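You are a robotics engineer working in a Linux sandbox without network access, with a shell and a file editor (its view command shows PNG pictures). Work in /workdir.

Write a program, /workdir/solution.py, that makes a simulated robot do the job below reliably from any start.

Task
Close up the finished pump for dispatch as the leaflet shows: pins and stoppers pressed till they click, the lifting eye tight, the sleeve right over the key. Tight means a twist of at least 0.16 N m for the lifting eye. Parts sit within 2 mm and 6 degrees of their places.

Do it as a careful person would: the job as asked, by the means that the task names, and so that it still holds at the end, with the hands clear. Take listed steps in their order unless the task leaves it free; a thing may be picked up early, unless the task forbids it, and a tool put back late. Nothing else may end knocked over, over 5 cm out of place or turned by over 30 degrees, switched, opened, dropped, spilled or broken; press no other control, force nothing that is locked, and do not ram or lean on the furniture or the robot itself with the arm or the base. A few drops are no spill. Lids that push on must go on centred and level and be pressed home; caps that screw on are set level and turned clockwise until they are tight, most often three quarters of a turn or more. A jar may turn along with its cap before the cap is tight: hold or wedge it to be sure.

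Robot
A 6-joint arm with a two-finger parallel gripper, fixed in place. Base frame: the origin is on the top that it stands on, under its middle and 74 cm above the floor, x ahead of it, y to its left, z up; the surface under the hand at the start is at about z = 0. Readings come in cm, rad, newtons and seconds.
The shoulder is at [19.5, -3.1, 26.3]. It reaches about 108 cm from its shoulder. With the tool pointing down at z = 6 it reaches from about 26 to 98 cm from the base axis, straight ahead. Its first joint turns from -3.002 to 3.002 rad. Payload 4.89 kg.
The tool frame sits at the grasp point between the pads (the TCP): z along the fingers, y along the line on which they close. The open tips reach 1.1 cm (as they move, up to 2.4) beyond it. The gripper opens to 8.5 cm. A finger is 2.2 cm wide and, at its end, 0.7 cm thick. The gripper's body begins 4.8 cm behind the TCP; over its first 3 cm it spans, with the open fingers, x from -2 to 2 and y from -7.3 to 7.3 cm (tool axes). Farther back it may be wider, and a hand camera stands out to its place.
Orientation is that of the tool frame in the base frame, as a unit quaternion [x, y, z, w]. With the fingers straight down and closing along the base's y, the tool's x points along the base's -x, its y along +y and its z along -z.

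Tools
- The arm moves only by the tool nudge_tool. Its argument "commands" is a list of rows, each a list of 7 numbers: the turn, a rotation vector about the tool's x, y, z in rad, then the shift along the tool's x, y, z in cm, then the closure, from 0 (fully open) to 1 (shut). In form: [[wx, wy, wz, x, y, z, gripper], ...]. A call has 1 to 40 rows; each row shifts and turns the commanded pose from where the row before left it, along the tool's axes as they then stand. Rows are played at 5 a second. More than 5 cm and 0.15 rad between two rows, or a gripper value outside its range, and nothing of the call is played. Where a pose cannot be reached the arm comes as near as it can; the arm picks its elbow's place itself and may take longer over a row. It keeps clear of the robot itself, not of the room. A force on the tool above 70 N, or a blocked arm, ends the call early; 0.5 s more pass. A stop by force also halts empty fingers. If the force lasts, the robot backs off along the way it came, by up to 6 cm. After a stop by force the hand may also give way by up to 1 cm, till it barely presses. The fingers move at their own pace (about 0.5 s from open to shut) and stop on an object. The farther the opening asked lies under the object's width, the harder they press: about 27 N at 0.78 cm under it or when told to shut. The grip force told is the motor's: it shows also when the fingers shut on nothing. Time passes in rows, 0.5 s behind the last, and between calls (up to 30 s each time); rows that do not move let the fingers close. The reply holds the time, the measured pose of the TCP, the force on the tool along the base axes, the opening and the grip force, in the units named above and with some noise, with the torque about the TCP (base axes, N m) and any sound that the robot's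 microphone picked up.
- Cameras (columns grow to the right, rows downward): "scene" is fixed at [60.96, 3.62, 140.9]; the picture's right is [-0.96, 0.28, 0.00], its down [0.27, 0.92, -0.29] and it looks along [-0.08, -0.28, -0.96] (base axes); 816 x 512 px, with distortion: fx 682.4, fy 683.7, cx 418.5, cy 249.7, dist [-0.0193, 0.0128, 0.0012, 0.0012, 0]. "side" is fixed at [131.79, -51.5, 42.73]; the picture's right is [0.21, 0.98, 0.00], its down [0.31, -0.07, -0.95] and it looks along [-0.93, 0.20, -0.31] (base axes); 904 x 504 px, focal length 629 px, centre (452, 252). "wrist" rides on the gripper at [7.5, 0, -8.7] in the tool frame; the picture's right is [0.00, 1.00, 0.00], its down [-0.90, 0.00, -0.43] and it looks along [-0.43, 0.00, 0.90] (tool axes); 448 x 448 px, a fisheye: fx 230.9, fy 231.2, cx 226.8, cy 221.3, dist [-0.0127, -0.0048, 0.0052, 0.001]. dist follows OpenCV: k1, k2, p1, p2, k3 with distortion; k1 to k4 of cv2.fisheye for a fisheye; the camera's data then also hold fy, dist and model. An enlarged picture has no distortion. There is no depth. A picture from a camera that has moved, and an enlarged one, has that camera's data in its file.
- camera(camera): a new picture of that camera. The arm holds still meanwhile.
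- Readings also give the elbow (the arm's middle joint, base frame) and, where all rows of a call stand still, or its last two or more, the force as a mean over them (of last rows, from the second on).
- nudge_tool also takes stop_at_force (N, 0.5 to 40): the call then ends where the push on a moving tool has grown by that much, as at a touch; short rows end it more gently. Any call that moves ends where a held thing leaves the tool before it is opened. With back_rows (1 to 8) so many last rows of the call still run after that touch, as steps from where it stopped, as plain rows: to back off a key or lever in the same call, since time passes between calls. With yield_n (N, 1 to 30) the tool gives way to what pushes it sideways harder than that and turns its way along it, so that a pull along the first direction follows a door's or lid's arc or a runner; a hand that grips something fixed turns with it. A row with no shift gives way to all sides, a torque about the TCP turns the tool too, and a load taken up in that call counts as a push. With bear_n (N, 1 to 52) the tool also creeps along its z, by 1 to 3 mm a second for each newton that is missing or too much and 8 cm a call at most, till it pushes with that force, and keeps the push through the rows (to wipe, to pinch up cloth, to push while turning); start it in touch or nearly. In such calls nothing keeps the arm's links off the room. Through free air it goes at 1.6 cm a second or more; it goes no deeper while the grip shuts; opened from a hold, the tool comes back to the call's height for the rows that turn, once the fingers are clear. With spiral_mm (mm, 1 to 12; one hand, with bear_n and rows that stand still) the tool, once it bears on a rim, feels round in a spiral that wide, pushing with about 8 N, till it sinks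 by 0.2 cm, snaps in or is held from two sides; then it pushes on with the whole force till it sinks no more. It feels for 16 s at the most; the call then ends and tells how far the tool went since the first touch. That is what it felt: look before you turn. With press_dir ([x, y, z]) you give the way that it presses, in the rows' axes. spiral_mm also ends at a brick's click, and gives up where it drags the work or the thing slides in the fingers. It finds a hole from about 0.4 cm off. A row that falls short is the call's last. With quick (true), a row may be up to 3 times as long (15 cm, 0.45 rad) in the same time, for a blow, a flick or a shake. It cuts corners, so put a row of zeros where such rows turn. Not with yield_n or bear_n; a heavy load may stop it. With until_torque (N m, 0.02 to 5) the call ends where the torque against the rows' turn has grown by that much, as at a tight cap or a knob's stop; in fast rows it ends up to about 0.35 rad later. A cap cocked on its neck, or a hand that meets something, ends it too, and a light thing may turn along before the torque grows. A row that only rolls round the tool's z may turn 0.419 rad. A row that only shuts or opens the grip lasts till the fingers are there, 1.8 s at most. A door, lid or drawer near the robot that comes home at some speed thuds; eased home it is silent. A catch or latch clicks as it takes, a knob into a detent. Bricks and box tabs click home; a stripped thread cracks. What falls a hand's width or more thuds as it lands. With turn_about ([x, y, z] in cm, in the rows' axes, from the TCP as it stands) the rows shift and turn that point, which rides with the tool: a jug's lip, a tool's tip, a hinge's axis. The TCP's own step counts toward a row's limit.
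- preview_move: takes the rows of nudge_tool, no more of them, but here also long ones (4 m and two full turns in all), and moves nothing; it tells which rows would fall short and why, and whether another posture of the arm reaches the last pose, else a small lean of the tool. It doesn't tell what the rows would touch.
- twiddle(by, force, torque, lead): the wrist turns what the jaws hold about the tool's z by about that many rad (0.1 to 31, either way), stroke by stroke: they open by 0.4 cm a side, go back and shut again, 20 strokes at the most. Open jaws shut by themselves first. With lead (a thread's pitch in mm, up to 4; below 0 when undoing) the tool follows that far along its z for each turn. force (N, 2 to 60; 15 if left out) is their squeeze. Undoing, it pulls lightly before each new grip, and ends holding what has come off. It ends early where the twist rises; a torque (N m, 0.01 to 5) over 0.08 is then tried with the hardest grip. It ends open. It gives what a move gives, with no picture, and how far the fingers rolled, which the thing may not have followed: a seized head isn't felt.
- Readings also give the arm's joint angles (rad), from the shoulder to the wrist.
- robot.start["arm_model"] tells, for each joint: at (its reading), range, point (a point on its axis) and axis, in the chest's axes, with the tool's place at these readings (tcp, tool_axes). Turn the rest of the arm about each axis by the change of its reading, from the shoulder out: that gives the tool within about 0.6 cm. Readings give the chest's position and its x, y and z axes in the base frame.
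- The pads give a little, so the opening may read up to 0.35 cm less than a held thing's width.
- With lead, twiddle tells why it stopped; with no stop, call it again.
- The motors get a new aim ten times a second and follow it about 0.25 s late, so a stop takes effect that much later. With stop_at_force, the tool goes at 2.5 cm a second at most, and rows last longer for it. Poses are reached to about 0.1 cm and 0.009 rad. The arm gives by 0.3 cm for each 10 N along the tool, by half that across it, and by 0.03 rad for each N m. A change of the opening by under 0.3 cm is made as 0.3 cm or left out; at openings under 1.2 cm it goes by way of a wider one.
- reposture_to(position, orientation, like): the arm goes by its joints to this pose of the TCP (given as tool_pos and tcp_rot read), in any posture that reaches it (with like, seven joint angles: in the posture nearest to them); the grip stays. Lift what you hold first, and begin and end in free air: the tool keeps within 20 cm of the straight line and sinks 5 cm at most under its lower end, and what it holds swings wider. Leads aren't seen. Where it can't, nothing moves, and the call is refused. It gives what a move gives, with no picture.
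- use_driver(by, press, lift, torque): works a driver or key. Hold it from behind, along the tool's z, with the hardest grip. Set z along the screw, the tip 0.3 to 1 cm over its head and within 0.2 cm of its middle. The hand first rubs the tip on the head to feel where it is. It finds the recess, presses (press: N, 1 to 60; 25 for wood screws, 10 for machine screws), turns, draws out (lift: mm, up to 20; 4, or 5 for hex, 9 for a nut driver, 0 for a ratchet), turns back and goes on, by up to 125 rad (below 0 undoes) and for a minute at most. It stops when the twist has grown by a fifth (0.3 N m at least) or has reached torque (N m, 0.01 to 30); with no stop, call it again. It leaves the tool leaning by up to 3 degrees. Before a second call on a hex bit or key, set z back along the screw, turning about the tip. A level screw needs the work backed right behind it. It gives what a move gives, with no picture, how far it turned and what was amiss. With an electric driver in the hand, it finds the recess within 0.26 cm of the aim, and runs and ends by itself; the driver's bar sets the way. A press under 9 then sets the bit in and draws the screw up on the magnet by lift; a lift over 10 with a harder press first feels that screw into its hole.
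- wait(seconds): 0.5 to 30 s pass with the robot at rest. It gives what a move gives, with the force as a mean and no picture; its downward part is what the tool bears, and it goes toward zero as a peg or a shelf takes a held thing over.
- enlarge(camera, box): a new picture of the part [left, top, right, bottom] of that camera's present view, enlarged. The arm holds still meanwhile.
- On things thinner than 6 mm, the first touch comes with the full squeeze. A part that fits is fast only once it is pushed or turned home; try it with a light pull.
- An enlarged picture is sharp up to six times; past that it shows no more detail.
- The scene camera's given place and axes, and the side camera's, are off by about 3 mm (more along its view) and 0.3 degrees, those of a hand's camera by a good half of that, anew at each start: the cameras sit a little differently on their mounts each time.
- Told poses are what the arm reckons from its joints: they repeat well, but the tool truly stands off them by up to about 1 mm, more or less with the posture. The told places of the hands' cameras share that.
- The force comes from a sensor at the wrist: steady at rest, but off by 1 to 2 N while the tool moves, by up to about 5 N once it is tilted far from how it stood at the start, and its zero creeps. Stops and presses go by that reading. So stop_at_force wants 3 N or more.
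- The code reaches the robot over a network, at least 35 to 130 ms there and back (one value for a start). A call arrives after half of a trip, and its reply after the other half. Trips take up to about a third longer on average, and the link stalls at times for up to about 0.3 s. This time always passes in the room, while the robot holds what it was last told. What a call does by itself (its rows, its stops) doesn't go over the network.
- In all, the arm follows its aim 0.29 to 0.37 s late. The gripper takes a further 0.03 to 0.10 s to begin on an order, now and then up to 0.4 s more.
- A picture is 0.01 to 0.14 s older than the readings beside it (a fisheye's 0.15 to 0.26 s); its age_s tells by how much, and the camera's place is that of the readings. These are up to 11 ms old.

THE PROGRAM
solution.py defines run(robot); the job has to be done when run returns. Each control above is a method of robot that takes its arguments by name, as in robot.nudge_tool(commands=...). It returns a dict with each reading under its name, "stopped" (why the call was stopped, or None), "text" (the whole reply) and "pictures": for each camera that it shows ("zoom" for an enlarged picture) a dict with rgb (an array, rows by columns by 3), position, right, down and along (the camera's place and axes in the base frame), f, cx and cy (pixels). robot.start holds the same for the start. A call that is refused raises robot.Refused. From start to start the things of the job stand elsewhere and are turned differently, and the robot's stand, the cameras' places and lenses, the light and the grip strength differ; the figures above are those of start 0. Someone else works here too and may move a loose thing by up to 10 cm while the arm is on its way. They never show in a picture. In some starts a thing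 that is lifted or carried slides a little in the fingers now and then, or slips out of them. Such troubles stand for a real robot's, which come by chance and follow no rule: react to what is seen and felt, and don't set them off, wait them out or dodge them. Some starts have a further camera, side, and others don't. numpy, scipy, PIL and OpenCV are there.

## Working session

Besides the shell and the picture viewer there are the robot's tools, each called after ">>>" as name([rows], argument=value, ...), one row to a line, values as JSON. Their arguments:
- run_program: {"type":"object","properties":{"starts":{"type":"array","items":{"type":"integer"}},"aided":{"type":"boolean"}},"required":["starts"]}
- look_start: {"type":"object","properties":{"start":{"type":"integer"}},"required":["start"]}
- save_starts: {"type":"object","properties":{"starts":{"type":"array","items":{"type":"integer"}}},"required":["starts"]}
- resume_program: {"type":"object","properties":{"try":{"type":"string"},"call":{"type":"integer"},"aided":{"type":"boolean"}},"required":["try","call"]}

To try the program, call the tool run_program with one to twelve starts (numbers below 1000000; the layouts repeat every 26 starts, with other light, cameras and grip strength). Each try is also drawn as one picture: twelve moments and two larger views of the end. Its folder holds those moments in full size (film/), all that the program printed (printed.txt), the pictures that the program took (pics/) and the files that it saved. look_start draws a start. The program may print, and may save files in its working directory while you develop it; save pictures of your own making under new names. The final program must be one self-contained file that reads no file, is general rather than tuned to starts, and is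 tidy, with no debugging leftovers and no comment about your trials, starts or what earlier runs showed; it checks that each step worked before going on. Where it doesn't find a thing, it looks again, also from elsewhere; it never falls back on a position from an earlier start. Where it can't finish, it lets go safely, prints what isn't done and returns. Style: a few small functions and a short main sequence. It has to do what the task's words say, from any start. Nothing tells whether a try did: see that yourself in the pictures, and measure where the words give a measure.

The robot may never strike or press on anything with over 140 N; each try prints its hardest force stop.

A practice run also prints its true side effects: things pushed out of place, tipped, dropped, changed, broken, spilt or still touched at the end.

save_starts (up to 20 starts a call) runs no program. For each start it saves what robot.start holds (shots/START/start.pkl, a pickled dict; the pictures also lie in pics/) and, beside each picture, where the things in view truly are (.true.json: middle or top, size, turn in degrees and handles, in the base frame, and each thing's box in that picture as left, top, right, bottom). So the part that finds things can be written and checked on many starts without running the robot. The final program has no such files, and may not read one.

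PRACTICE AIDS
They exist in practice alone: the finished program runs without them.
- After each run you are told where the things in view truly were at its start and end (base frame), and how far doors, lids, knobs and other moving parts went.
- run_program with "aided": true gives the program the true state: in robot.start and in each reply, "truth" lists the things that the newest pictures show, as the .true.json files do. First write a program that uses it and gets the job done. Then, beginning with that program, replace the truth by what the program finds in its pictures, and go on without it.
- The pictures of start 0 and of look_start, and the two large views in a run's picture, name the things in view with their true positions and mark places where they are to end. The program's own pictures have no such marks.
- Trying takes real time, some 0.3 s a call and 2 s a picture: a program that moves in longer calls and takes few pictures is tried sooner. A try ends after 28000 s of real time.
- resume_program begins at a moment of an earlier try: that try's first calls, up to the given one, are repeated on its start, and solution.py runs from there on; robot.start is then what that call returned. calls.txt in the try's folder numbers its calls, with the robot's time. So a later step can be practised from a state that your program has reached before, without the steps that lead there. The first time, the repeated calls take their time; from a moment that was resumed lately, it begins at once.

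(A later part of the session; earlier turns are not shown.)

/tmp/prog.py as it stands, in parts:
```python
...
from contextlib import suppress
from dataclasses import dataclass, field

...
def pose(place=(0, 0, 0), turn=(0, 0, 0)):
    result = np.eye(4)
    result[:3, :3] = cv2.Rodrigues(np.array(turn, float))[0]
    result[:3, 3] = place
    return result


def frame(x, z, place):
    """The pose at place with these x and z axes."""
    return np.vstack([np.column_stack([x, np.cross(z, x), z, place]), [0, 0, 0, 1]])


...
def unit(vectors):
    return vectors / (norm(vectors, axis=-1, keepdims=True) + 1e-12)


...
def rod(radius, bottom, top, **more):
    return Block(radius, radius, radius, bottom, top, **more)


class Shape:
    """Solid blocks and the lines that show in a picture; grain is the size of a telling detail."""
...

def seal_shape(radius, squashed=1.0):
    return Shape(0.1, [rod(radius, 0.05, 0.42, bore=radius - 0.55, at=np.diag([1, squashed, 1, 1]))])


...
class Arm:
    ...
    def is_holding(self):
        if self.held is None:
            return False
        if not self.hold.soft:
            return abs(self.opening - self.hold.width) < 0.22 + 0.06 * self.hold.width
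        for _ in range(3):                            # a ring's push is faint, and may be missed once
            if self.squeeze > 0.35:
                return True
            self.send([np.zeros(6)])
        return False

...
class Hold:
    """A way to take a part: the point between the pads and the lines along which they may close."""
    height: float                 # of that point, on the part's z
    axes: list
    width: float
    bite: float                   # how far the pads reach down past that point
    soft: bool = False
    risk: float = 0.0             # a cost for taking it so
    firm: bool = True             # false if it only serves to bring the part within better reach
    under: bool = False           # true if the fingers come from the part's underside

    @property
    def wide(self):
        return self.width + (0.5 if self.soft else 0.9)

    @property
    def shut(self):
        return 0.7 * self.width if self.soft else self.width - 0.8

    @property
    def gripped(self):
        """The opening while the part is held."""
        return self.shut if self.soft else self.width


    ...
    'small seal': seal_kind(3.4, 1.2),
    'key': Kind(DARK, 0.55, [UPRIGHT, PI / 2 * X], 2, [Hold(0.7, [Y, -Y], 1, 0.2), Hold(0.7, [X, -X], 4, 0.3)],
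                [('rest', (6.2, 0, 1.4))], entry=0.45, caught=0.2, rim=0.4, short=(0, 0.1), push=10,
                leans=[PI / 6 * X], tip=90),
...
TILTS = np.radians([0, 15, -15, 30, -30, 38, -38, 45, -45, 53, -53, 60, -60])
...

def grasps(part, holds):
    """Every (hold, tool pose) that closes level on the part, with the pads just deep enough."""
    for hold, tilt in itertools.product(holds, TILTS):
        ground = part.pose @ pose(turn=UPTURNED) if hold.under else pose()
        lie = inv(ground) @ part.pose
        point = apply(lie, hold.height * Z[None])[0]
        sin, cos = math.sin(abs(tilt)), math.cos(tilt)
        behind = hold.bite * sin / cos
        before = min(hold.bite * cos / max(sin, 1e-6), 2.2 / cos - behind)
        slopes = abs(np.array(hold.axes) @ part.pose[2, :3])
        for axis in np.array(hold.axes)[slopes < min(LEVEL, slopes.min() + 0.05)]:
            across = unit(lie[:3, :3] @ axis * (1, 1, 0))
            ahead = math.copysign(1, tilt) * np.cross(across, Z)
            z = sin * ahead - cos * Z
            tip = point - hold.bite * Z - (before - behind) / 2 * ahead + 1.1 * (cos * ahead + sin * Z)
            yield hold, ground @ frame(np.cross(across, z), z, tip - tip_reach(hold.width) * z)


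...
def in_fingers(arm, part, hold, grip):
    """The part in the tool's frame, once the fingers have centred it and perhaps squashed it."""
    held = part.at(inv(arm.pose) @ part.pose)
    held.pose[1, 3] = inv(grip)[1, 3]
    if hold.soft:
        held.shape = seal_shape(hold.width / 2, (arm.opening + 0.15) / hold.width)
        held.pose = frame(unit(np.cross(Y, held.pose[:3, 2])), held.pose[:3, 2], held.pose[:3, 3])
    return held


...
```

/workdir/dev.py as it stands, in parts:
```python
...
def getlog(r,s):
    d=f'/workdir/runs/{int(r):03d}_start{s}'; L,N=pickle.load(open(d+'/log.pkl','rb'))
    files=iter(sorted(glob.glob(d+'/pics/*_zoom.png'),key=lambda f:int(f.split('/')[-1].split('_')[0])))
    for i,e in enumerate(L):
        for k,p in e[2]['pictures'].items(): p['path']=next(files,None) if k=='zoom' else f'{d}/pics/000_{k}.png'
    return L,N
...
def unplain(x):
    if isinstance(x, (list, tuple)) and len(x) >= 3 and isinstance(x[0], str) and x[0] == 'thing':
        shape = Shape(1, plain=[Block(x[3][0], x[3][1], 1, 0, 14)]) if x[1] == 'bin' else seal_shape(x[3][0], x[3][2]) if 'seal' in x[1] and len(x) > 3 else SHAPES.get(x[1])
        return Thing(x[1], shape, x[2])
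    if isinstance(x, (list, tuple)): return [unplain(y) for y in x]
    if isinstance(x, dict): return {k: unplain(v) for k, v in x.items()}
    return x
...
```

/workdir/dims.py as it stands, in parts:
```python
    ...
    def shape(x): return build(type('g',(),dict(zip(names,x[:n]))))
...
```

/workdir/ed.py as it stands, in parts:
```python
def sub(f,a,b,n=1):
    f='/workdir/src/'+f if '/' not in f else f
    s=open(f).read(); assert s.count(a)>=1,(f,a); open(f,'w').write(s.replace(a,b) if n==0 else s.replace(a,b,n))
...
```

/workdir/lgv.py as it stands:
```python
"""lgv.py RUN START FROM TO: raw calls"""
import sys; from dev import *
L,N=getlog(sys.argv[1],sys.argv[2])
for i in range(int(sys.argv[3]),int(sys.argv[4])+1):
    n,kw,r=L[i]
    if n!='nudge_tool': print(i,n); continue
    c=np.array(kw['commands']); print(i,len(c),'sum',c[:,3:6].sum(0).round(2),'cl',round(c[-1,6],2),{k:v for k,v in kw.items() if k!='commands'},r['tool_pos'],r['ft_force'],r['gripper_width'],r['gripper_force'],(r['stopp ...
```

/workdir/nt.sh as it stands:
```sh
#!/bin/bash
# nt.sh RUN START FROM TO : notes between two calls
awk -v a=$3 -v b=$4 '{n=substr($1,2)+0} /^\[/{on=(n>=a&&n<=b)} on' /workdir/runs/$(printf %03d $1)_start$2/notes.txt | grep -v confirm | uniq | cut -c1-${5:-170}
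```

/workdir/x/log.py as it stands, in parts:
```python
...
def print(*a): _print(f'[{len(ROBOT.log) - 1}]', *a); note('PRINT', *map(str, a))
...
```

View /workdir/v/a.png

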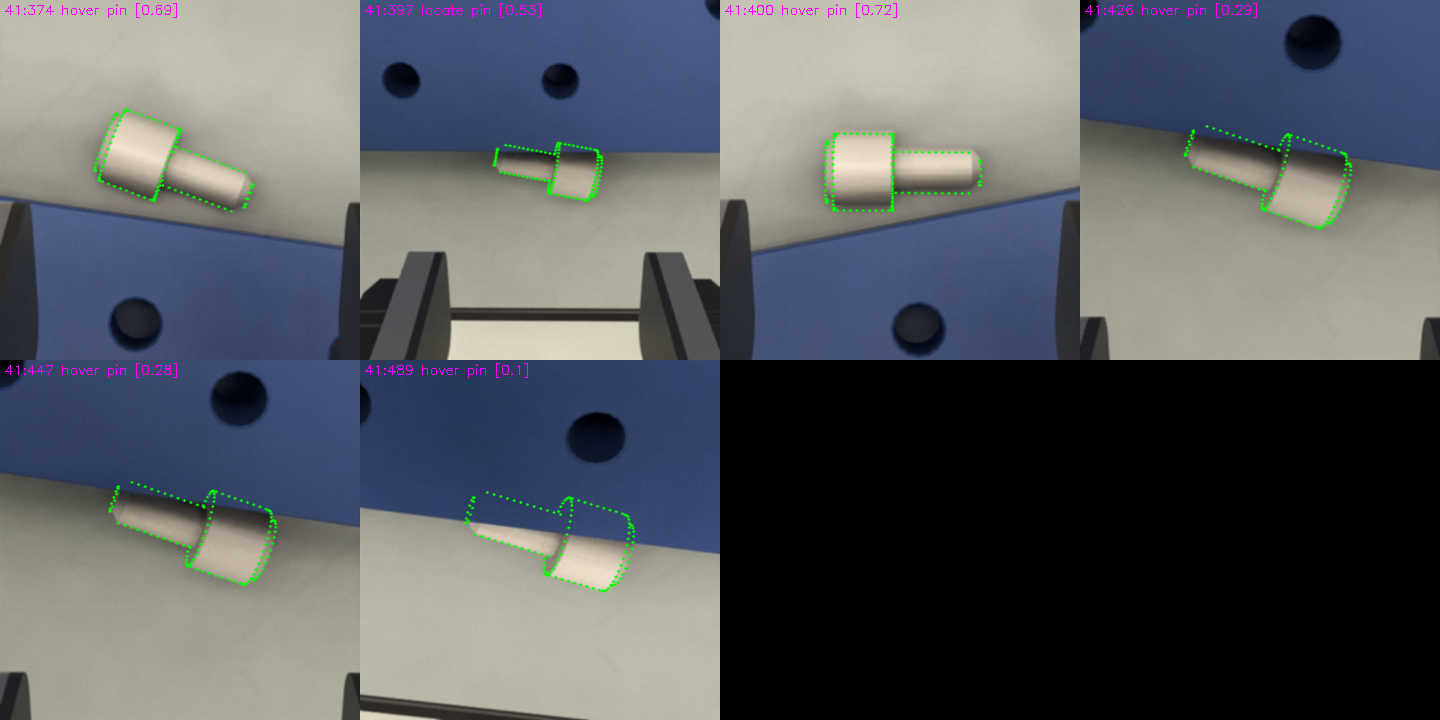

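```bash
cd /workdir && ./nt.sh 29 46 150 400 150 | grep -vE "rank|free|locate eye" | head -50; cat > /tmp/b.py <<'E'
from dev import *
L,N=getlog(29,46); N=unplain(N)
for i,a,k in N:
    if 'state' in k:
        print([(t.name,t.pose[:3,3].round(),t.shape.blocks[0].half_x,t.shape.blocks[0].half_y) for t in k['state']['bench']['fixed']]); break
for i,(n,kw,r) in enumerate(L):
    if r.get('stopped') or 'thud' in r.get('text','') : print(i,r['tool_pos'],r.get('elbow'),r['stopped'],r['ft_force'])
E
python /tmp/b.py 2>&1 || (cp /tmp/b.py b_.py; python b_.py); cat runs/029_start46/*.txt | grep -i crate | head
```

```text
[157] SCAN 142 lacks ['eye'] 298
[167] HEARD stopped in row 6: the held thing left the tool; the commanded pose is now the measured one
[183] leads eye [ 59.91 -10.45  -0.03] 57 [(np.float64(0.22), np.float64(60.0), np.float64(2.0), np.float64(2.0))]
[197] leads eye [ 76.91 -10.43  -0.03] 28 [(np.float64(0.21), np.float64(77.0), np.float64(-9.0), np.float64(1.0))]
[212] leads eye [59.9   6.55 -0.03] 27 [(np.float64(0.32), np.float64(60.0), np.float64(1.0), np.float64(1.0))]
[216] SURVEY 59 lacks [] 586
[216] STATE 0 large seal 586
[216] PLAN large seal 1.19 True [66.58  0.52  1.64] width 4.8 tilts [15. 15.]
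[219] hover large seal 0.91 [-0.02 -0.06  0.  ]  0.91
[223] gripped 3.12 2.0 4.8 [-0.04 -0.01 -0.  ] True
[226] PRINT large seal: the arm was stopped: out of reach
[233] examine large seal 0.03 0.21990633
[256] leads large seal [ 53.44 -10.64  11.44] 46 [(np.float64(0.33), np.float64(60.0), np.float64(1.0), np.float64(0.0))]
[260] locate large seal 0.27 [59.75  0.67  1.28] [-0.54 -0.    0.84]
[264] locate large seal 0.69 [ 67.18 -11.05  14.14] [0.99 0.   0.12]
[268] locate large seal 0.35 [ 59.94 -12.01  13.33] [ 0.   -0.88  0.48]
[357] SCAN 89 lacks ['eye'] 848
[375] leads eye [ 59.91 -10.45  -0.03] 65 [(np.float64(0.24), np.float64(60.0), np.float64(2.0), np.float64(2.0))]
[379] SURVEY 22 lacks [] 961
[379] PLAN large seal 3.24 True [66.27  0.61  1.64] width 4.8 tilts [15. 15.]
[382] hover large seal 0.91 [-0.02 -0.06 -0.  ]  0.91
[386] gripped 3.48 1.8 4.8 [ 0.01 -0.06 -0.09] True
[390] PRINT large seal: the large seal slipped out of the fingers
[397] examine large seal 0.02 0.21877205
[('leaflet', array([ 66., -45.,  -0.]), 21, 15), ('bin', array([110., -54.,  -0.]), np.float64(20.0), np.float64(16.0))]
167 [25.72, -45.53, 11.5] [8.1, -13.11, 66.69] stopped in row 6: the held thing left the tool; the commanded pose is now the measured one [-0.6, 3.3, 4.8]
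```

View /workdir/runs/029_start46/film.png

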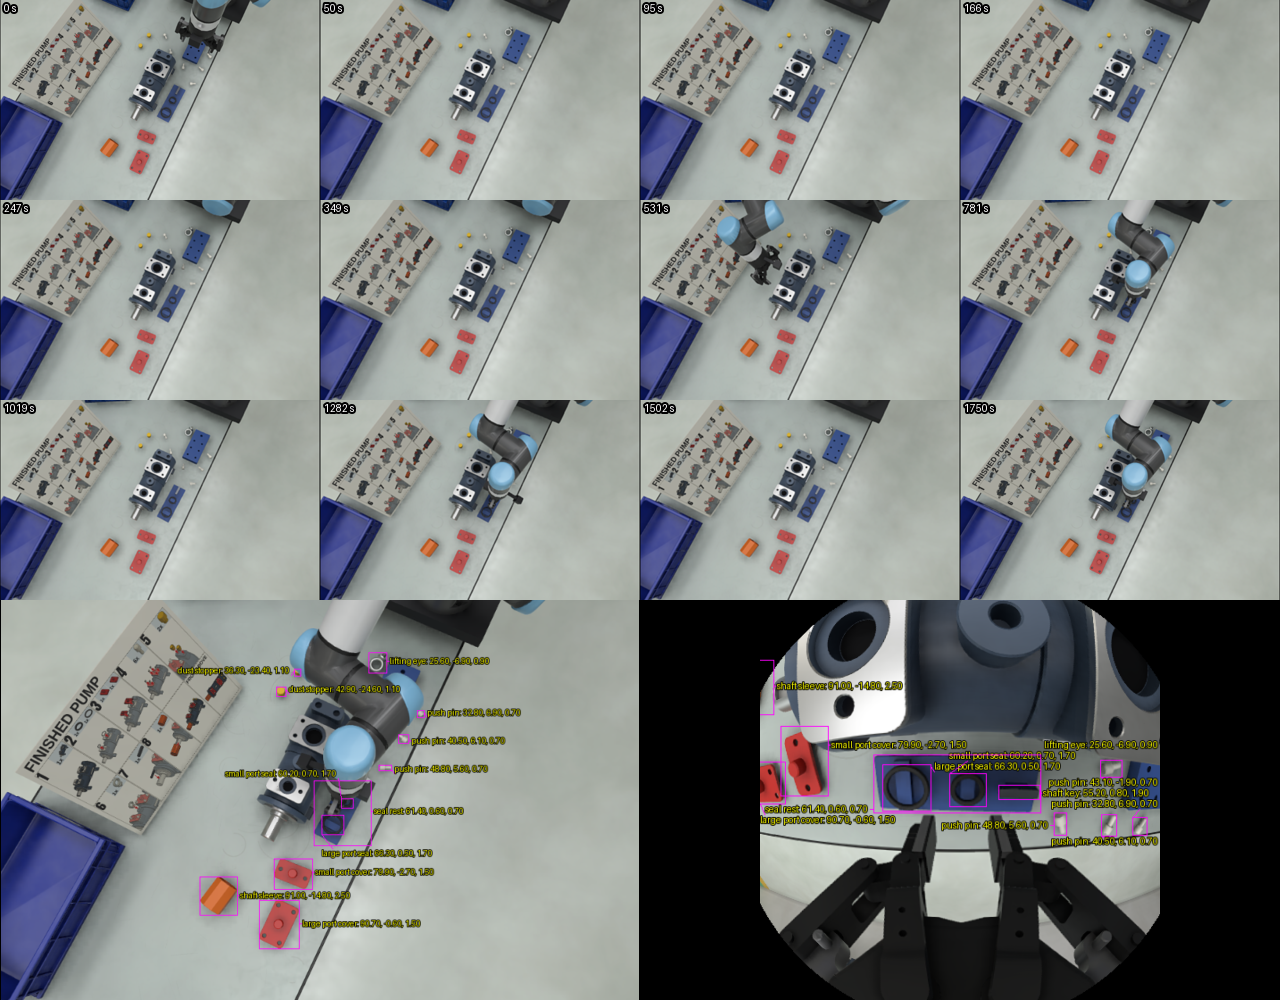

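```bash
cd /workdir && python lgv.py 29 46 220 230; python lgv.py 29 46 384 392; cat > b_.py <<'E'
from dev import *
for s,i in ((46,226),(43,117),(46,225)):
    L,N=getlog(29,s); print(L[i][2]['text'][:900]); print(L[i-1][2]['joint angles'],L[i][2]['joint angles'])
E
python b_.py; ./nt.sh 29 46 220 232;  ./nt.sh 29 46 384 392
```

```text
220 3 sum [0.47 0.12 5.16] cl 0.38 {} [66.89, 1.04, 5.17] [0.0, 0.5, 0.5] 5.32 0.1 
221 2 sum [ 0.04  0.03 -0.01] cl 0.38 {} [67.0, 1.11, 5.19] [-0.4, 0.1, 0.0] 5.32 0.2 
222 10 sum [ 0.12 -0.03  1.77] cl 0.38 {'stop_at_force': 5} [66.78, 0.8, 3.44] [-0.2, 0.2, 0.5] 5.32 0.1 
223 1 sum [0. 0. 0.] cl 0.6 {} [66.77, 0.81, 3.46] [-0.1, -0.1, 0.4] 3.12 2.0 
224 2 sum [-0.91  0.   -3.38] cl 0.6 {} [66.72, 0.74, 6.95] [-0.2, 0.1, 0.2] 3.44 1.4 
225 40 sum [ 0.03 -5.11 -6.63] cl 0.6 {} [53.59, -10.69, 17.34] [-0.9, -1.2, 0.0] 3.4 0.1 
226 2 sum [-0.16  0.36  0.27] cl 0.6 {} [53.44, -10.64, 17.25] [0.3, -1.0, 0.4] 3.4 0.1 
227 1 sum [0. 0. 0.] cl 0.6 {} [53.44, -10.64, 17.25] [0.1, -0.7, 0.6] 3.4 0.0 
228 1 sum [0. 0. 0.] cl 0.6 {} [53.44, -10.64, 17.25] [0.4, -1.1, 0.3] 3.4 0.0 
229 1 sum [0. 0. 0.] cl 0.6 {} [53.44, -10.64, 17.25] [0.2, -1.0, 0.4] 3.4 0.1 
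230 11 sum [-0.98  0.71 -3.93] cl 0.6 {} [52.83, -10.44, 21.3] [-0.5, 0.1, -0.5] 3.4 0.0 
384 2 sum [ 0.04  0.02 -0.02] cl 0.38 {} [66.31, 1.34, 5.14] [0.3, 0.3, -0.1] 5.32 0.0 
385 10 sum [ 0.1  -0.05  1.72] cl 0.38 {'stop_at_force': 5} [66.2, 1.03, 3.53] [0.6, 0.4, -0.3] 5.32 0.1 
386 1 sum [0. 0. 0.] cl 0.6 {} [66.2, 1.03, 3.53] [0.4, 0.6, -0.1] 3.48 1.8 
387 2 sum [-0.91 -0.   -3.38] cl 0.6 {} [66.16, 0.97, 7.01] [0.5, 1.0, -0.6] 3.4 0.1 
388 1 sum [0. 0. 0.] cl 0.6 {} [66.17, 0.97, 6.99] [0.8, 0.8, -0.8] 3.4 0.1 
389 1 sum [0. 0. 0.] cl 0.6 {} [66.17, 0.97, 6.99] [0.6, 1.1, -0.5] 3.4 0.0 
390 1 sum [0. 0. 0.] cl 0.6 {} [66.17, 0.97, 6.99] [0.6, 0.8, -0.4] 3.4 0.0 
391 1 sum [0. 0. 0.] cl 0.6 {} [66.17, 0.97, 6.99] [0.8, 0.7, -0.3] 3.4 0.1 
392 1 sum [0. 0. 0.] cl 0.6 {} [66.17, 0.97, 6.99] [0.9, 0.8, -0.4] 3.4 0.1 
t: 806.1
tool_pos: [53.44, -10.64, 17.25]
tcp_rot: [0.949, -0.287, -0.127, -0.031]
ft_force: [0.3, -1.0, 0.4]
torque: [0.12, 0.05, 0.01]
gripper_width: 3.4
gripper_force: 0.1
joint angles: [-0.504, 0.29, 0.0, 1.932, 1.96, 1.562, -3.06]
elbow: [17.02, -5.29, 66.99]
out of reach, approached as far as the arm can: row 1 (row 1: joint 6 at its end (1 is at the shoulder); short by 0.3 cm and 0.07 rad)
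joints allow a turn about the tool's z of: [6.109, 0.0]
chest position: [0.0, -0.0, 26.31]
chest axes: [[1.0, 0.0, 0.0], [0.0, 1.0, 0.0], [0.0, 0.0, 1.0]]
[-0.504, 0.29, 0.0, 1.93, 1.962, 1.56, -3.002] [-0.504, 0.29, 0.0, 1.932, 1.96, 1.562, -3.06]
t: 251.7
tool_pos: [17.62, -4.94, 6.98]
tcp_rot: [-0.1, 0.889, -0.05, -0.445]
ft_force: [-1.0, -1.4, -1.6]
torque: [0.11, 0.12, -0.19]
gripper_width: 1.93
gripper_force: 32.4
joint angles: [-0.475, 0.293, 0.0, 2.639, 2.135, 2.112, -0.468]
elbow: [17.29, -4.99, 66.99]
out of reach, approached as far as the arm can: row 1 (row 1: the arm would meet the robot's body; short by 0.4 cm and 0.0 rad)
joints allow a turn about the tool's z of: [0.175, 0.0]
chest position: [-0.01, 0.0, 26.3]
chest axes: [[1.0, 0.0, 0.0], [0.0, 1.0, 0.0], [0.0, 0.0, 1.0]]
[-0.48, 0.44, 0.0, 2.641, 2.281, 2.108, -0.464] [-0.475, 0.293, 0.0, 2.639, 2.135, 2.112, -0.468]
t: 805.1
tool_pos: [53.59, -10.69, 17.34]
tcp_rot: [0.94, -0.315, -0.125, -0.028]
ft_force: [-0.9, -1.2, 0.0]
torque: [0.14, -0.09, -0.03]
gripper_width: 3.4
gripper_force: 0.1
joint angles: [-0.504, 0.29, 0.0, 1.93, 1.962, 1.56, -3.002]
elbow: [17.02, -5.29, 66.99]
joints allow a turn about the tool's z of: [5.934, 0.0]
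chest position: [0.0, -0.0, 26.31]
chest axes: [[1.0, 0.0, 0.0], [0.0, 1.0, 0.0], [0.0, 0.0, 1.0]]
[-0.12, 0.66, 0.0, 1.719, 2.255, 1.794, 2.016] [-0.504, 0.29, 0.0, 1.93, 1.962, 1.56, -3.002]
[223] gripped 3.12 2.0 4.8 [-0.04 -0.01 -0.  ] True
[226] PRINT large seal: the arm was stopped: out of reach
[386] gripped 3.48 1.8 4.8 [ 0.01 -0.06 -0.09] True
[390] PRINT large seal: the large seal slipped out of the fingers
```

```bash
cd /workdir && for d in runs/02[2-9]_start*; do awk -v d=${d#runs/} '/PLAN .*seal/{if(s)print s; s=d" "$3" tilt"$(NF-1)$NF} /PLAN/&&!/seal/{if(s)print s; s=""} s&&/gripped/{s=s" g"$3"/"$4} s&&/hand .*seal/{s=s" h"$5"/"$NF} s&&/PRINT/{$1=$2=$3=$4="";s=s" !!"substr($0,1,60)} END{if(s)print s}' $d/notes.txt; done 2>/dev/null | cut -c1-170
```

```text
023_start0 large tilt[0.0.] g3.27/1.5 h0.66/1.4
023_start0 small tilt[30.30.] g2.49/2.1 h0.88/1.7
023_start7 large tilt[15.15.] g3.25/1.4 h0.46/1.8 !!    the large seal has slid too far in the fingers
023_start7 large tilt[53.53.] g3.39/1.6 h0.86/1.2
023_start7 small tilt[30.30.] g2.44/1.5 h0.84/2.2 !!    the small seal does not sit right !!    no small seal is to be had !!    no small seal is to be had !!    no small
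024_start0 large tilt[0.0.] g3.48/0.4 !!    the fingers missed the large seal
024_start0 large tilt[0.0.] g3.45/1.7 h0.7/1.1
024_start0 small tilt[30.30.] g2.52/1.9 h0.88/2.2
024_start12 large tilt[0.0.] g3.48/1.5 h0.69/1.2
024_start12 small tilt[30.30.] g2.39/2.4 h0.86/3.0
024_start3 large tilt[15.15.] g3.19/1.9 h0.79/1.7
024_start3 small tilt[30.30.] g2.49/2.2 h0.85/1.9
025_start27 large tilt[0.0.] g3.25/2.5 h0.72/1.6
025_start27 small tilt[30.30.] g2.32/2.7 h0.8/2.6
025_start28 large tilt[15.15.] g3.32/1.7 h0.68/1.2
025_start28 small tilt[30.30.] g2.36/2.6 h0.84/2.6
025_start30 large tilt[0.0.] g3.24/2.0 h0.71/1.5
025_start30 small tilt[30.30.] g2.23/3.6 !!    the small seal slipped out of the fingers
025_start30 small tilt[38.38.] !!    the small seal is not where it was
025_start30 small tilt[45.45.] !!    the small seal is not where it was
025_start30 small tilt[45.45.] !!    the small seal is not where it was
025_start30 small tilt[45.45.] !!    the small seal is not where it was
025_start30 small tilt[45.45.] !!    the small seal is not where it was
025_start30 small tilt[38.38.] !!    the small seal is not where it was !!    surveys
025_start31 large tilt[0.0.] g3.25/1.7 h0.61/1.2
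025_start31 small tilt[30.30.] g2.48/2.4 h0.81/2.3
025_start32 large tilt[0.0.] g3.25/2.2 h0.66/1.9
025_start32 small tilt[30.30.] g2.49/2.0 h0.88/1.8
025_start33 large tilt[15.15.] g3.48/1.8 h0.77/1.0
025_start33 small tilt[30.30.] g2.44/2.5 h0.85/2.2
026_start30 large tilt[0.0.] g3.2/1.7 !!    test drop
026_start30 large tilt[30.45.] g3.2/2.0 h0.85/1.7
026_start30 small tilt[30.30.] g2.27/3.2 !!    test drop
026_start30 small tilt[15.34.] g2.45/2.7 h0.88/2.1
028_start34 large tilt[0.0.] g3.24/2.0 h0.7/1.5
028_start34 small tilt[30.30.] g2.4/2.1 h0.82/2.6
028_start35 large tilt[0.0.] g3.26/2.2 h0.71/2.0
028_start35 small tilt[30.30.] g2.33/2.9 h0.83/2.8
028_start36 large tilt[60.60.] g5.33/0.0 !!    the fingers missed the large seal
028_start36 large tilt[60.60.] g5.33/0.4 !!    the fingers missed the large seal
028_start36 large tilt[60.60.] g5.33/0.6 !!    the fingers missed the large seal
028_start36 large tilt[60.60.] g5.33/0.0 !!    the fingers missed the large seal
028_start36 large tilt[60.60.] g5.33/0.0 !!    the fingers missed the large seal
028_start36 large tilt[60.60.] g5.33/0.1 !!    the fingers missed the large seal
028_start36 large tilt[60.60.] g5.33/0.2 !!    the fingers missed the large seal
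028_start36 large tilt[60.60.] g5.33/0.0 !!    the fingers missed the large seal
028_start36 large tilt[15.15.] g5.33/0.1 !!    the fingers missed the large seal
028_start36 large tilt[60.60.] g5.33/0.1 !!    the fingers missed the large seal
028_start36 large tilt[60.60.] g5.33/0.0 !!    the fingers missed the large seal
028_start36 large tilt[15.15.] !!    the large seal is not where it was !!    large seal, small seal, large cover, small cover, pin, p
028_start37 large tilt[60.60.] g5.31/0.0 !!    the fingers missed the large seal
028_start37 large tilt[53.53.] g5.31/0.0 !!    the fingers missed the large seal
028_start37 large tilt[60.60.] g5.31/0.0 !!    the fingers missed the large seal
028_start37 large tilt[38.38.] !!    the large seal is not where it was
028_start37 large tilt[38.38.] !!    the large seal is not where it was
028_start37 large tilt[38.38.] !!    the large seal is not where it was
028_start37 large tilt[38.38.] !!    the large seal is not where it was
028_start37 large tilt[38.38.] !!    the large seal is not where it was
028_start37 large tilt[38.38.] !!    the large seal is not where it was
028_start37 large tilt[38.38.] !!    the large seal is not where it was
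028_start37 large tilt[38.38.] !!    the large seal is not where it was
028_start37 large tilt[38.38.] !!    the large seal is not where it was !!    large seal, small seal, large cover, small cover, pin, p
028_start38 large tilt[0.0.] g3.2/1.6 h0.65/2.0
028_start38 small tilt[30.30.] g2.44/2.2 h0.47/2.0
028_start39 large tilt[0.0.] g3.48/0.7 h0.74/1.6
028_start39 small tilt[30.30.] g2.45/2.7 h0.86/2.0
029_start40 large tilt[0.0.] g3.47/0.9 h0.71/0.7
029_start40 small tilt[30.30.] g3.97/0.4 !!    the fingers missed the small seal
029_start40 small tilt[30.30.] g3.97/0.1 !!    the fingers missed the small seal
029_start40 small tilt[15.15.] !!    the small seal is not where it was !!    surveys
029_start41 large tilt[0.0.] g3.44/1.5 h0.65/1.4
029_start41 small tilt[30.30.] g2.35/3.0 h0.74/3.1
029_start42 large tilt[0.0.] g3.47/1.5 h0.71/1.4
029_start42 small tilt[30.30.] g2.45/2.3 h0.8/1.5
029_start43 large tilt[0.0.] g3.46/1.7 h0.75/1.2
029_start43 small tilt[30.30.] g2.45/2.3 h0.83/1.9
029_start44 large tilt[0.0.] g3.2/1.9 h0.7/1.5
029_start44 small tilt[30.30.] g3.76/34.5 h0.38/33.8 !!    the arm was stopped: stopped in row 1: the held thing le !!    the small seal does not sit right
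029_start44 small tilt[60.60.] g3.6/34.2 h0.59/33.6 h0.59/33.8 h0.55/34.2 !!    the small seal does not go in
029_start44 small tilt[30.30.] g2.48/2.5 h0.81/1.9
029_start45 large tilt[0.0.] g3.16/2.8 h0.71/1.6
029_start45 small tilt[15.15.] !!    the small seal is not where it was
029_start45 small tilt[30.30.] g2.44/2.4 h0.87/2.0
029_start46 large tilt[15.15.] g3.12/2.0 !!    the arm was stopped: out of reach
029_start46 large tilt[15.15.] g3.48/1.8 !!    the large seal slipped out of the fingers !!    surveys
029_start47 large tilt[0.0.] g3.47/0.6 h0.73/1.2
029_start47 small tilt[30.30.] g2.45/2.7 h0.89/2.2
```

```bash
cd /workdir && cat ed.py && cat > e1.py <<'E'
from ed import *
# F: the seal keeps its frame
sub('b_models', '''def seal_shape(radius, squashed=1.0):
    return Shape(0.1, [rod(radius, 0.05, 0.42, bore=radius - 0.55, at=np.diag([1, squashed, 1, 1]))])''',
'''def seal_shape(radius, **more):
    return Shape(0.1, [rod(radius, 0.05, 0.42, bore=radius - 0.55, **more)])''')
sub('i_skills', '''        held.shape = seal_shape(hold.width / 2, (arm.opening + 0.15) / hold.width)
        held.pose = frame(unit(np.cross(Y, held.pose[:3, 2])), held.pose[:3, 2], held.pose[:3, 3])
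''', '''        squash = np.diag([1, (arm.opening + 0.15) / hold.width, 1, 1])
        held.shape = seal_shape(hold.width / 2, at=inv(held.pose) @ squash @ held.pose)
''')
sub('e_arm', '''        if self.held is None:
            return False
        if not self.hold.soft:
            return abs(self.opening - self.hold.width) < 0.22 + 0.06 * self.hold.width
        for _ in range(3):                            # a ring's push is faint, and may be missed once
            if self.squeeze > 0.35:
                return True
''', '''        if self.held is None:
            return False
        if not self.hold.soft:
            return abs(self.opening - self.hold.width) < 0.22 + 0.06 * self.hold.width
        for _ in range(3):                            # a ring's push is faint, and may be missed once
            if 0.35 < self.squeeze < 15:
                return True
''')
# C: off-centre grasps
sub('f_parts', '''    under: bool = False           # true if the fingers come from the part's underside
''', '''    under: bool = False           # true if the fingers come from the part's underside
    aside: float = 0.0            # how far off the pads' middle the part lies, to spare a neighbour
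''')
sub('a_geometry', 'import dataclass, field', 'import dataclass, field, replace')
sub('g_plan', '''def grasps(part, holds):
    """Every (hold, tool pose) that closes level on the part, with the pads just deep enough."""
    for hold, tilt in itertools.product(holds, TILTS):
''', '''def grasps(part, holds):
    """Every (hold, tool pose) that closes level on the part, with the pads just deep enough."""
    off_centre = [(replace(hold, aside=aside, risk=hold.risk + 2), 0.0)
                  for hold in holds for aside in (-0.7, 0.7) if not hold.soft]
    for hold, tilt in [*itertools.product(holds, TILTS), *off_centre]:
''')
sub('g_plan', '''            tip = point - hold.bite * Z - (before - behind) / 2 * ahead + 1.1 * (cos * ahead + sin * Z)
''', '''            tip = point + (1.1 * sin - hold.bite) * Z + (1.1 * cos + (behind - before) / 2 + hold.aside) * ahead
''')
# E: the key's grip
sub('f_parts', '''[Hold(0.7, [Y, -Y], 1, 0.2), Hold(0.7, [X, -X], 4, 0.3)],
                [('rest', (6.2, 0, 1.4))], entry=0.45, caught=0.2, rim=0.4, short=(0, 0.1), push=10,''',
'''[Hold(0.65, [Y, -Y], 1, 0.32), Hold(0.65, [X, -X], 4, 0.32)],
                [('rest', (6.2, 0, 1.4))], entry=0.45, caught=0.2, rim=0.3, short=(0, 0.15), push=10,''')
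E
python e1.py; git status 2>/dev/null | head -1; cat dev.py | head -40; cat t29.py | head -40
```

```text
def sub(f,a,b,n=1):
    f='/workdir/src/'+f if '/' not in f else f
    s=open(f).read(); assert s.count(a)>=1,(f,a); open(f,'w').write(s.replace(a,b) if n==0 else s.replace(a,b,n))
def between(f,a,b,new):
    f='/workdir/src/'+f if '/' not in f else f
    s=open(f).read(); i=s.index(a); j=s.index(b,i+1) if b else len(s); open(f,'w').write(s[:i]+new+s[j:])
"""offline helpers: loads the program's modules into one namespace"""
import glob,pickle,json,sys,time
_src=''.join(open(f).read() for f in sorted(glob.glob('/workdir/src/[a-w]_*.py')))
open('/tmp/prog.py','w').write(_src)
exec(compile(_src,'/tmp/prog.py','exec'))
from tools import load,truth,sheet
np.set_printoptions(precision=3,suppress=True,linewidth=170)
def campose(s): return frame(s['right'],s['along'],s['position'])
def undist(s):
    s=dict(s)
    if 'dist' in s:
        K=np.array([[s['f'],0,s['cx']-.5],[0,s['fy'],s['cy']-.5],[0,0,1]]); K2=K.copy(); K2[1,1]=s['f']
        s['rgb']=cv2.undistort(s['rgb'],K,np.array(s['dist']),None,K2)
    return s
def pic(s,mount=np.eye(4)): return Picture(undist(s),campose(s)@mount)
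def draw(p,things,screens=(),k=1,box=None):
    im=cv2.resize(p.rgb.astype(np.uint8),None,fx=k,fy=k,interpolation=cv2.INTER_CUBIC)
    for t in things:
        for m in p.project(outline([t],p,[s for s in screens if s is not t]).mean(1)):
            if np.all(np.abs(m)<5000): cv2.circle(im,tuple(int(v) for v in np.round((m*k-0.5)*16)),12,(0,255,0),-1,cv2.LINE_AA,4)
    if box is not None:
        c=(p.project(things[0].centre)*k).astype(int); im=cv2.getRectSubPix(im,(box,box),(float(c[0]),float(c[1])))
    return im
def label(im,t):
    im=np.ascontiguousarray(im); cv2.putText(im,str(t),(4,14),0,0.45,(255,0,255),1); return im
def thing(n,T): return Thing(n,SHAPES[n],T)
def xyyaw(T): return np.r_[T[:3,3],math.degrees(math.atan2(T[1,0],T[0,0]))]
def oldlog(r): return pickle.load(open(glob.glob(f'/workdir/runs/{int(r):03d}_*/log.pkl')[0],'rb'))
def getlog(r,s):
    d=f'/workdir/runs/{int(r):03d}_start{s}'; L,N=pickle.load(open(d+'/log.pkl','rb'))
    files=iter(sorted(glob.glob(d+'/pics/*_zoom.png'),key=lambda f:int(f.split('/')[-1].split('_')[0])))
    for i,e in enumerate(L):
        for k,p in e[2]['pictures'].items(): p['path']=next(files,None) if k=='zoom' else f'{d}/pics/000_{k}.png'
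    return L,N
def shot_of(entry,key='zoom'):
    s=dict(entry[2]['pictures'][key]); s['rgb']=cv2.imdecode(s.pop('png'),1) if 'png' in s else cv2.imread(s['path'])[...,::-1].copy(); return s
def tpose(r): return pose(r['tool_pos'],Rotation.from_quat(r['tcp_rot']).as_rotvec())
def unplain(x):
    if isinstance(x, (list, tuple)) and len(x) >= 3 and isinstance(x[0], str) and x[0] == 'thing':
        shape = Shape(1, plain=[Block(x[3][0], x[3][1], 1, 0, 14)]) if x[1] == 'bin' else seal_shape(x[3][0], x[3][2]) if 'seal' in x[1] and len(x) > 3 else SHAPES.get(x[1])
from vw import *
L,N=getlog(28,38); N=unplain(N)
st=[k['state'] for i,a,k in N if 'state' in k and a[1]==9][0]; b=Bench(**st['bench'])
for t in b.loose+b.fixed: print(t.name,t.centre.round(1))
part=[t for t in b.loose if t.name=='pin'][0]; things=b.things(but=part); print(part.pose, b.pump.pose)
for hold in KINDS['pin'].holds:
    G=list(grasps(part,[hold])); R=ranked_grasps(part,[hold],things); print(hold.width,len(G),len(R),[round(r[0],1) for r in R[:5]])
    for _,tool in G:
        a=joints(tool); 
        if np.isnan(a).any(): print('  nan'); continue
        out=[]
        for T in (tool,hover(tool),raised(tool,3.5)):
            a=joints(T); g=gaps(a,hand_balls(hold.wide),things); out.append('th %.1f(%d) be %.1f arm %.1f rng %.1f'%(g[0].min(),g[0].argmin(),g[1].min(),g[2].min(),np.minimum(a-JOINT_RANGE[0],JOINT_RANGE[1]-a).min()))
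        if hold is KINDS['pin'].holds[0] or hold is KINDS['pin'].holds[3] and abs(tool[:3,1]@part.pose[:3,2])>0.99 and tool[:3,1]@part.pose[:3,2]>0: print('  ',tool[:3,2].round(2),tool[:3,0].round(1),' | '.join(out))
print(free_spots(b,part))Traceback (most recent call last):
  File "/workdir/e1.py", line 3, in <module>
    sub('b_models', '''def seal_shape(radius, squashed=1.0):
    ~~~^^^^^^^^^^^^^^^^^^^^^^^^^^^^^^^^^^^^^^^^^^^^^^^^^^^^^
        return Shape(0.1, [rod(radius, 0.05, 0.42, bore=radius - 0.55, at=np.diag([1, squashed, 1, 1]))])''',
        ^^^^^^^^^^^^^^^^^^^^^^^^^^^^^^^^^^^^^^^^^^^^^^^^^^^^^^^^^^^^^^^^^^^^^^^^^^^^^^^^^^^^^^^^^^^^^^^^^^^^^
    '''def seal_shape(radius, **more):
    ^^^^^^^^^^^^^^^^^^^^^^^^^^^^^^^^^^
        return Shape(0.1, [rod(radius, 0.05, 0.42, bore=radius - 0.55, **more)])''')
        ^^^^^^^^^^^^^^^^^^^^^^^^^^^^^^^^^^^^^^^^^^^^^^^^^^^^^^^^^^^^^^^^^^^^^^^^^^^^
  File "/workdir/ed.py", line 3, in sub
    s=open(f).read(); assert s.count(a)>=1,(f,a); open(f,'w').write(s.replace(a,b) if n==0 else s.replace(a,b,n))
      ~~~~^^^
FileNotFoundError: [Errno 2] No such file or directory: '/workdir/src/b_models'
```

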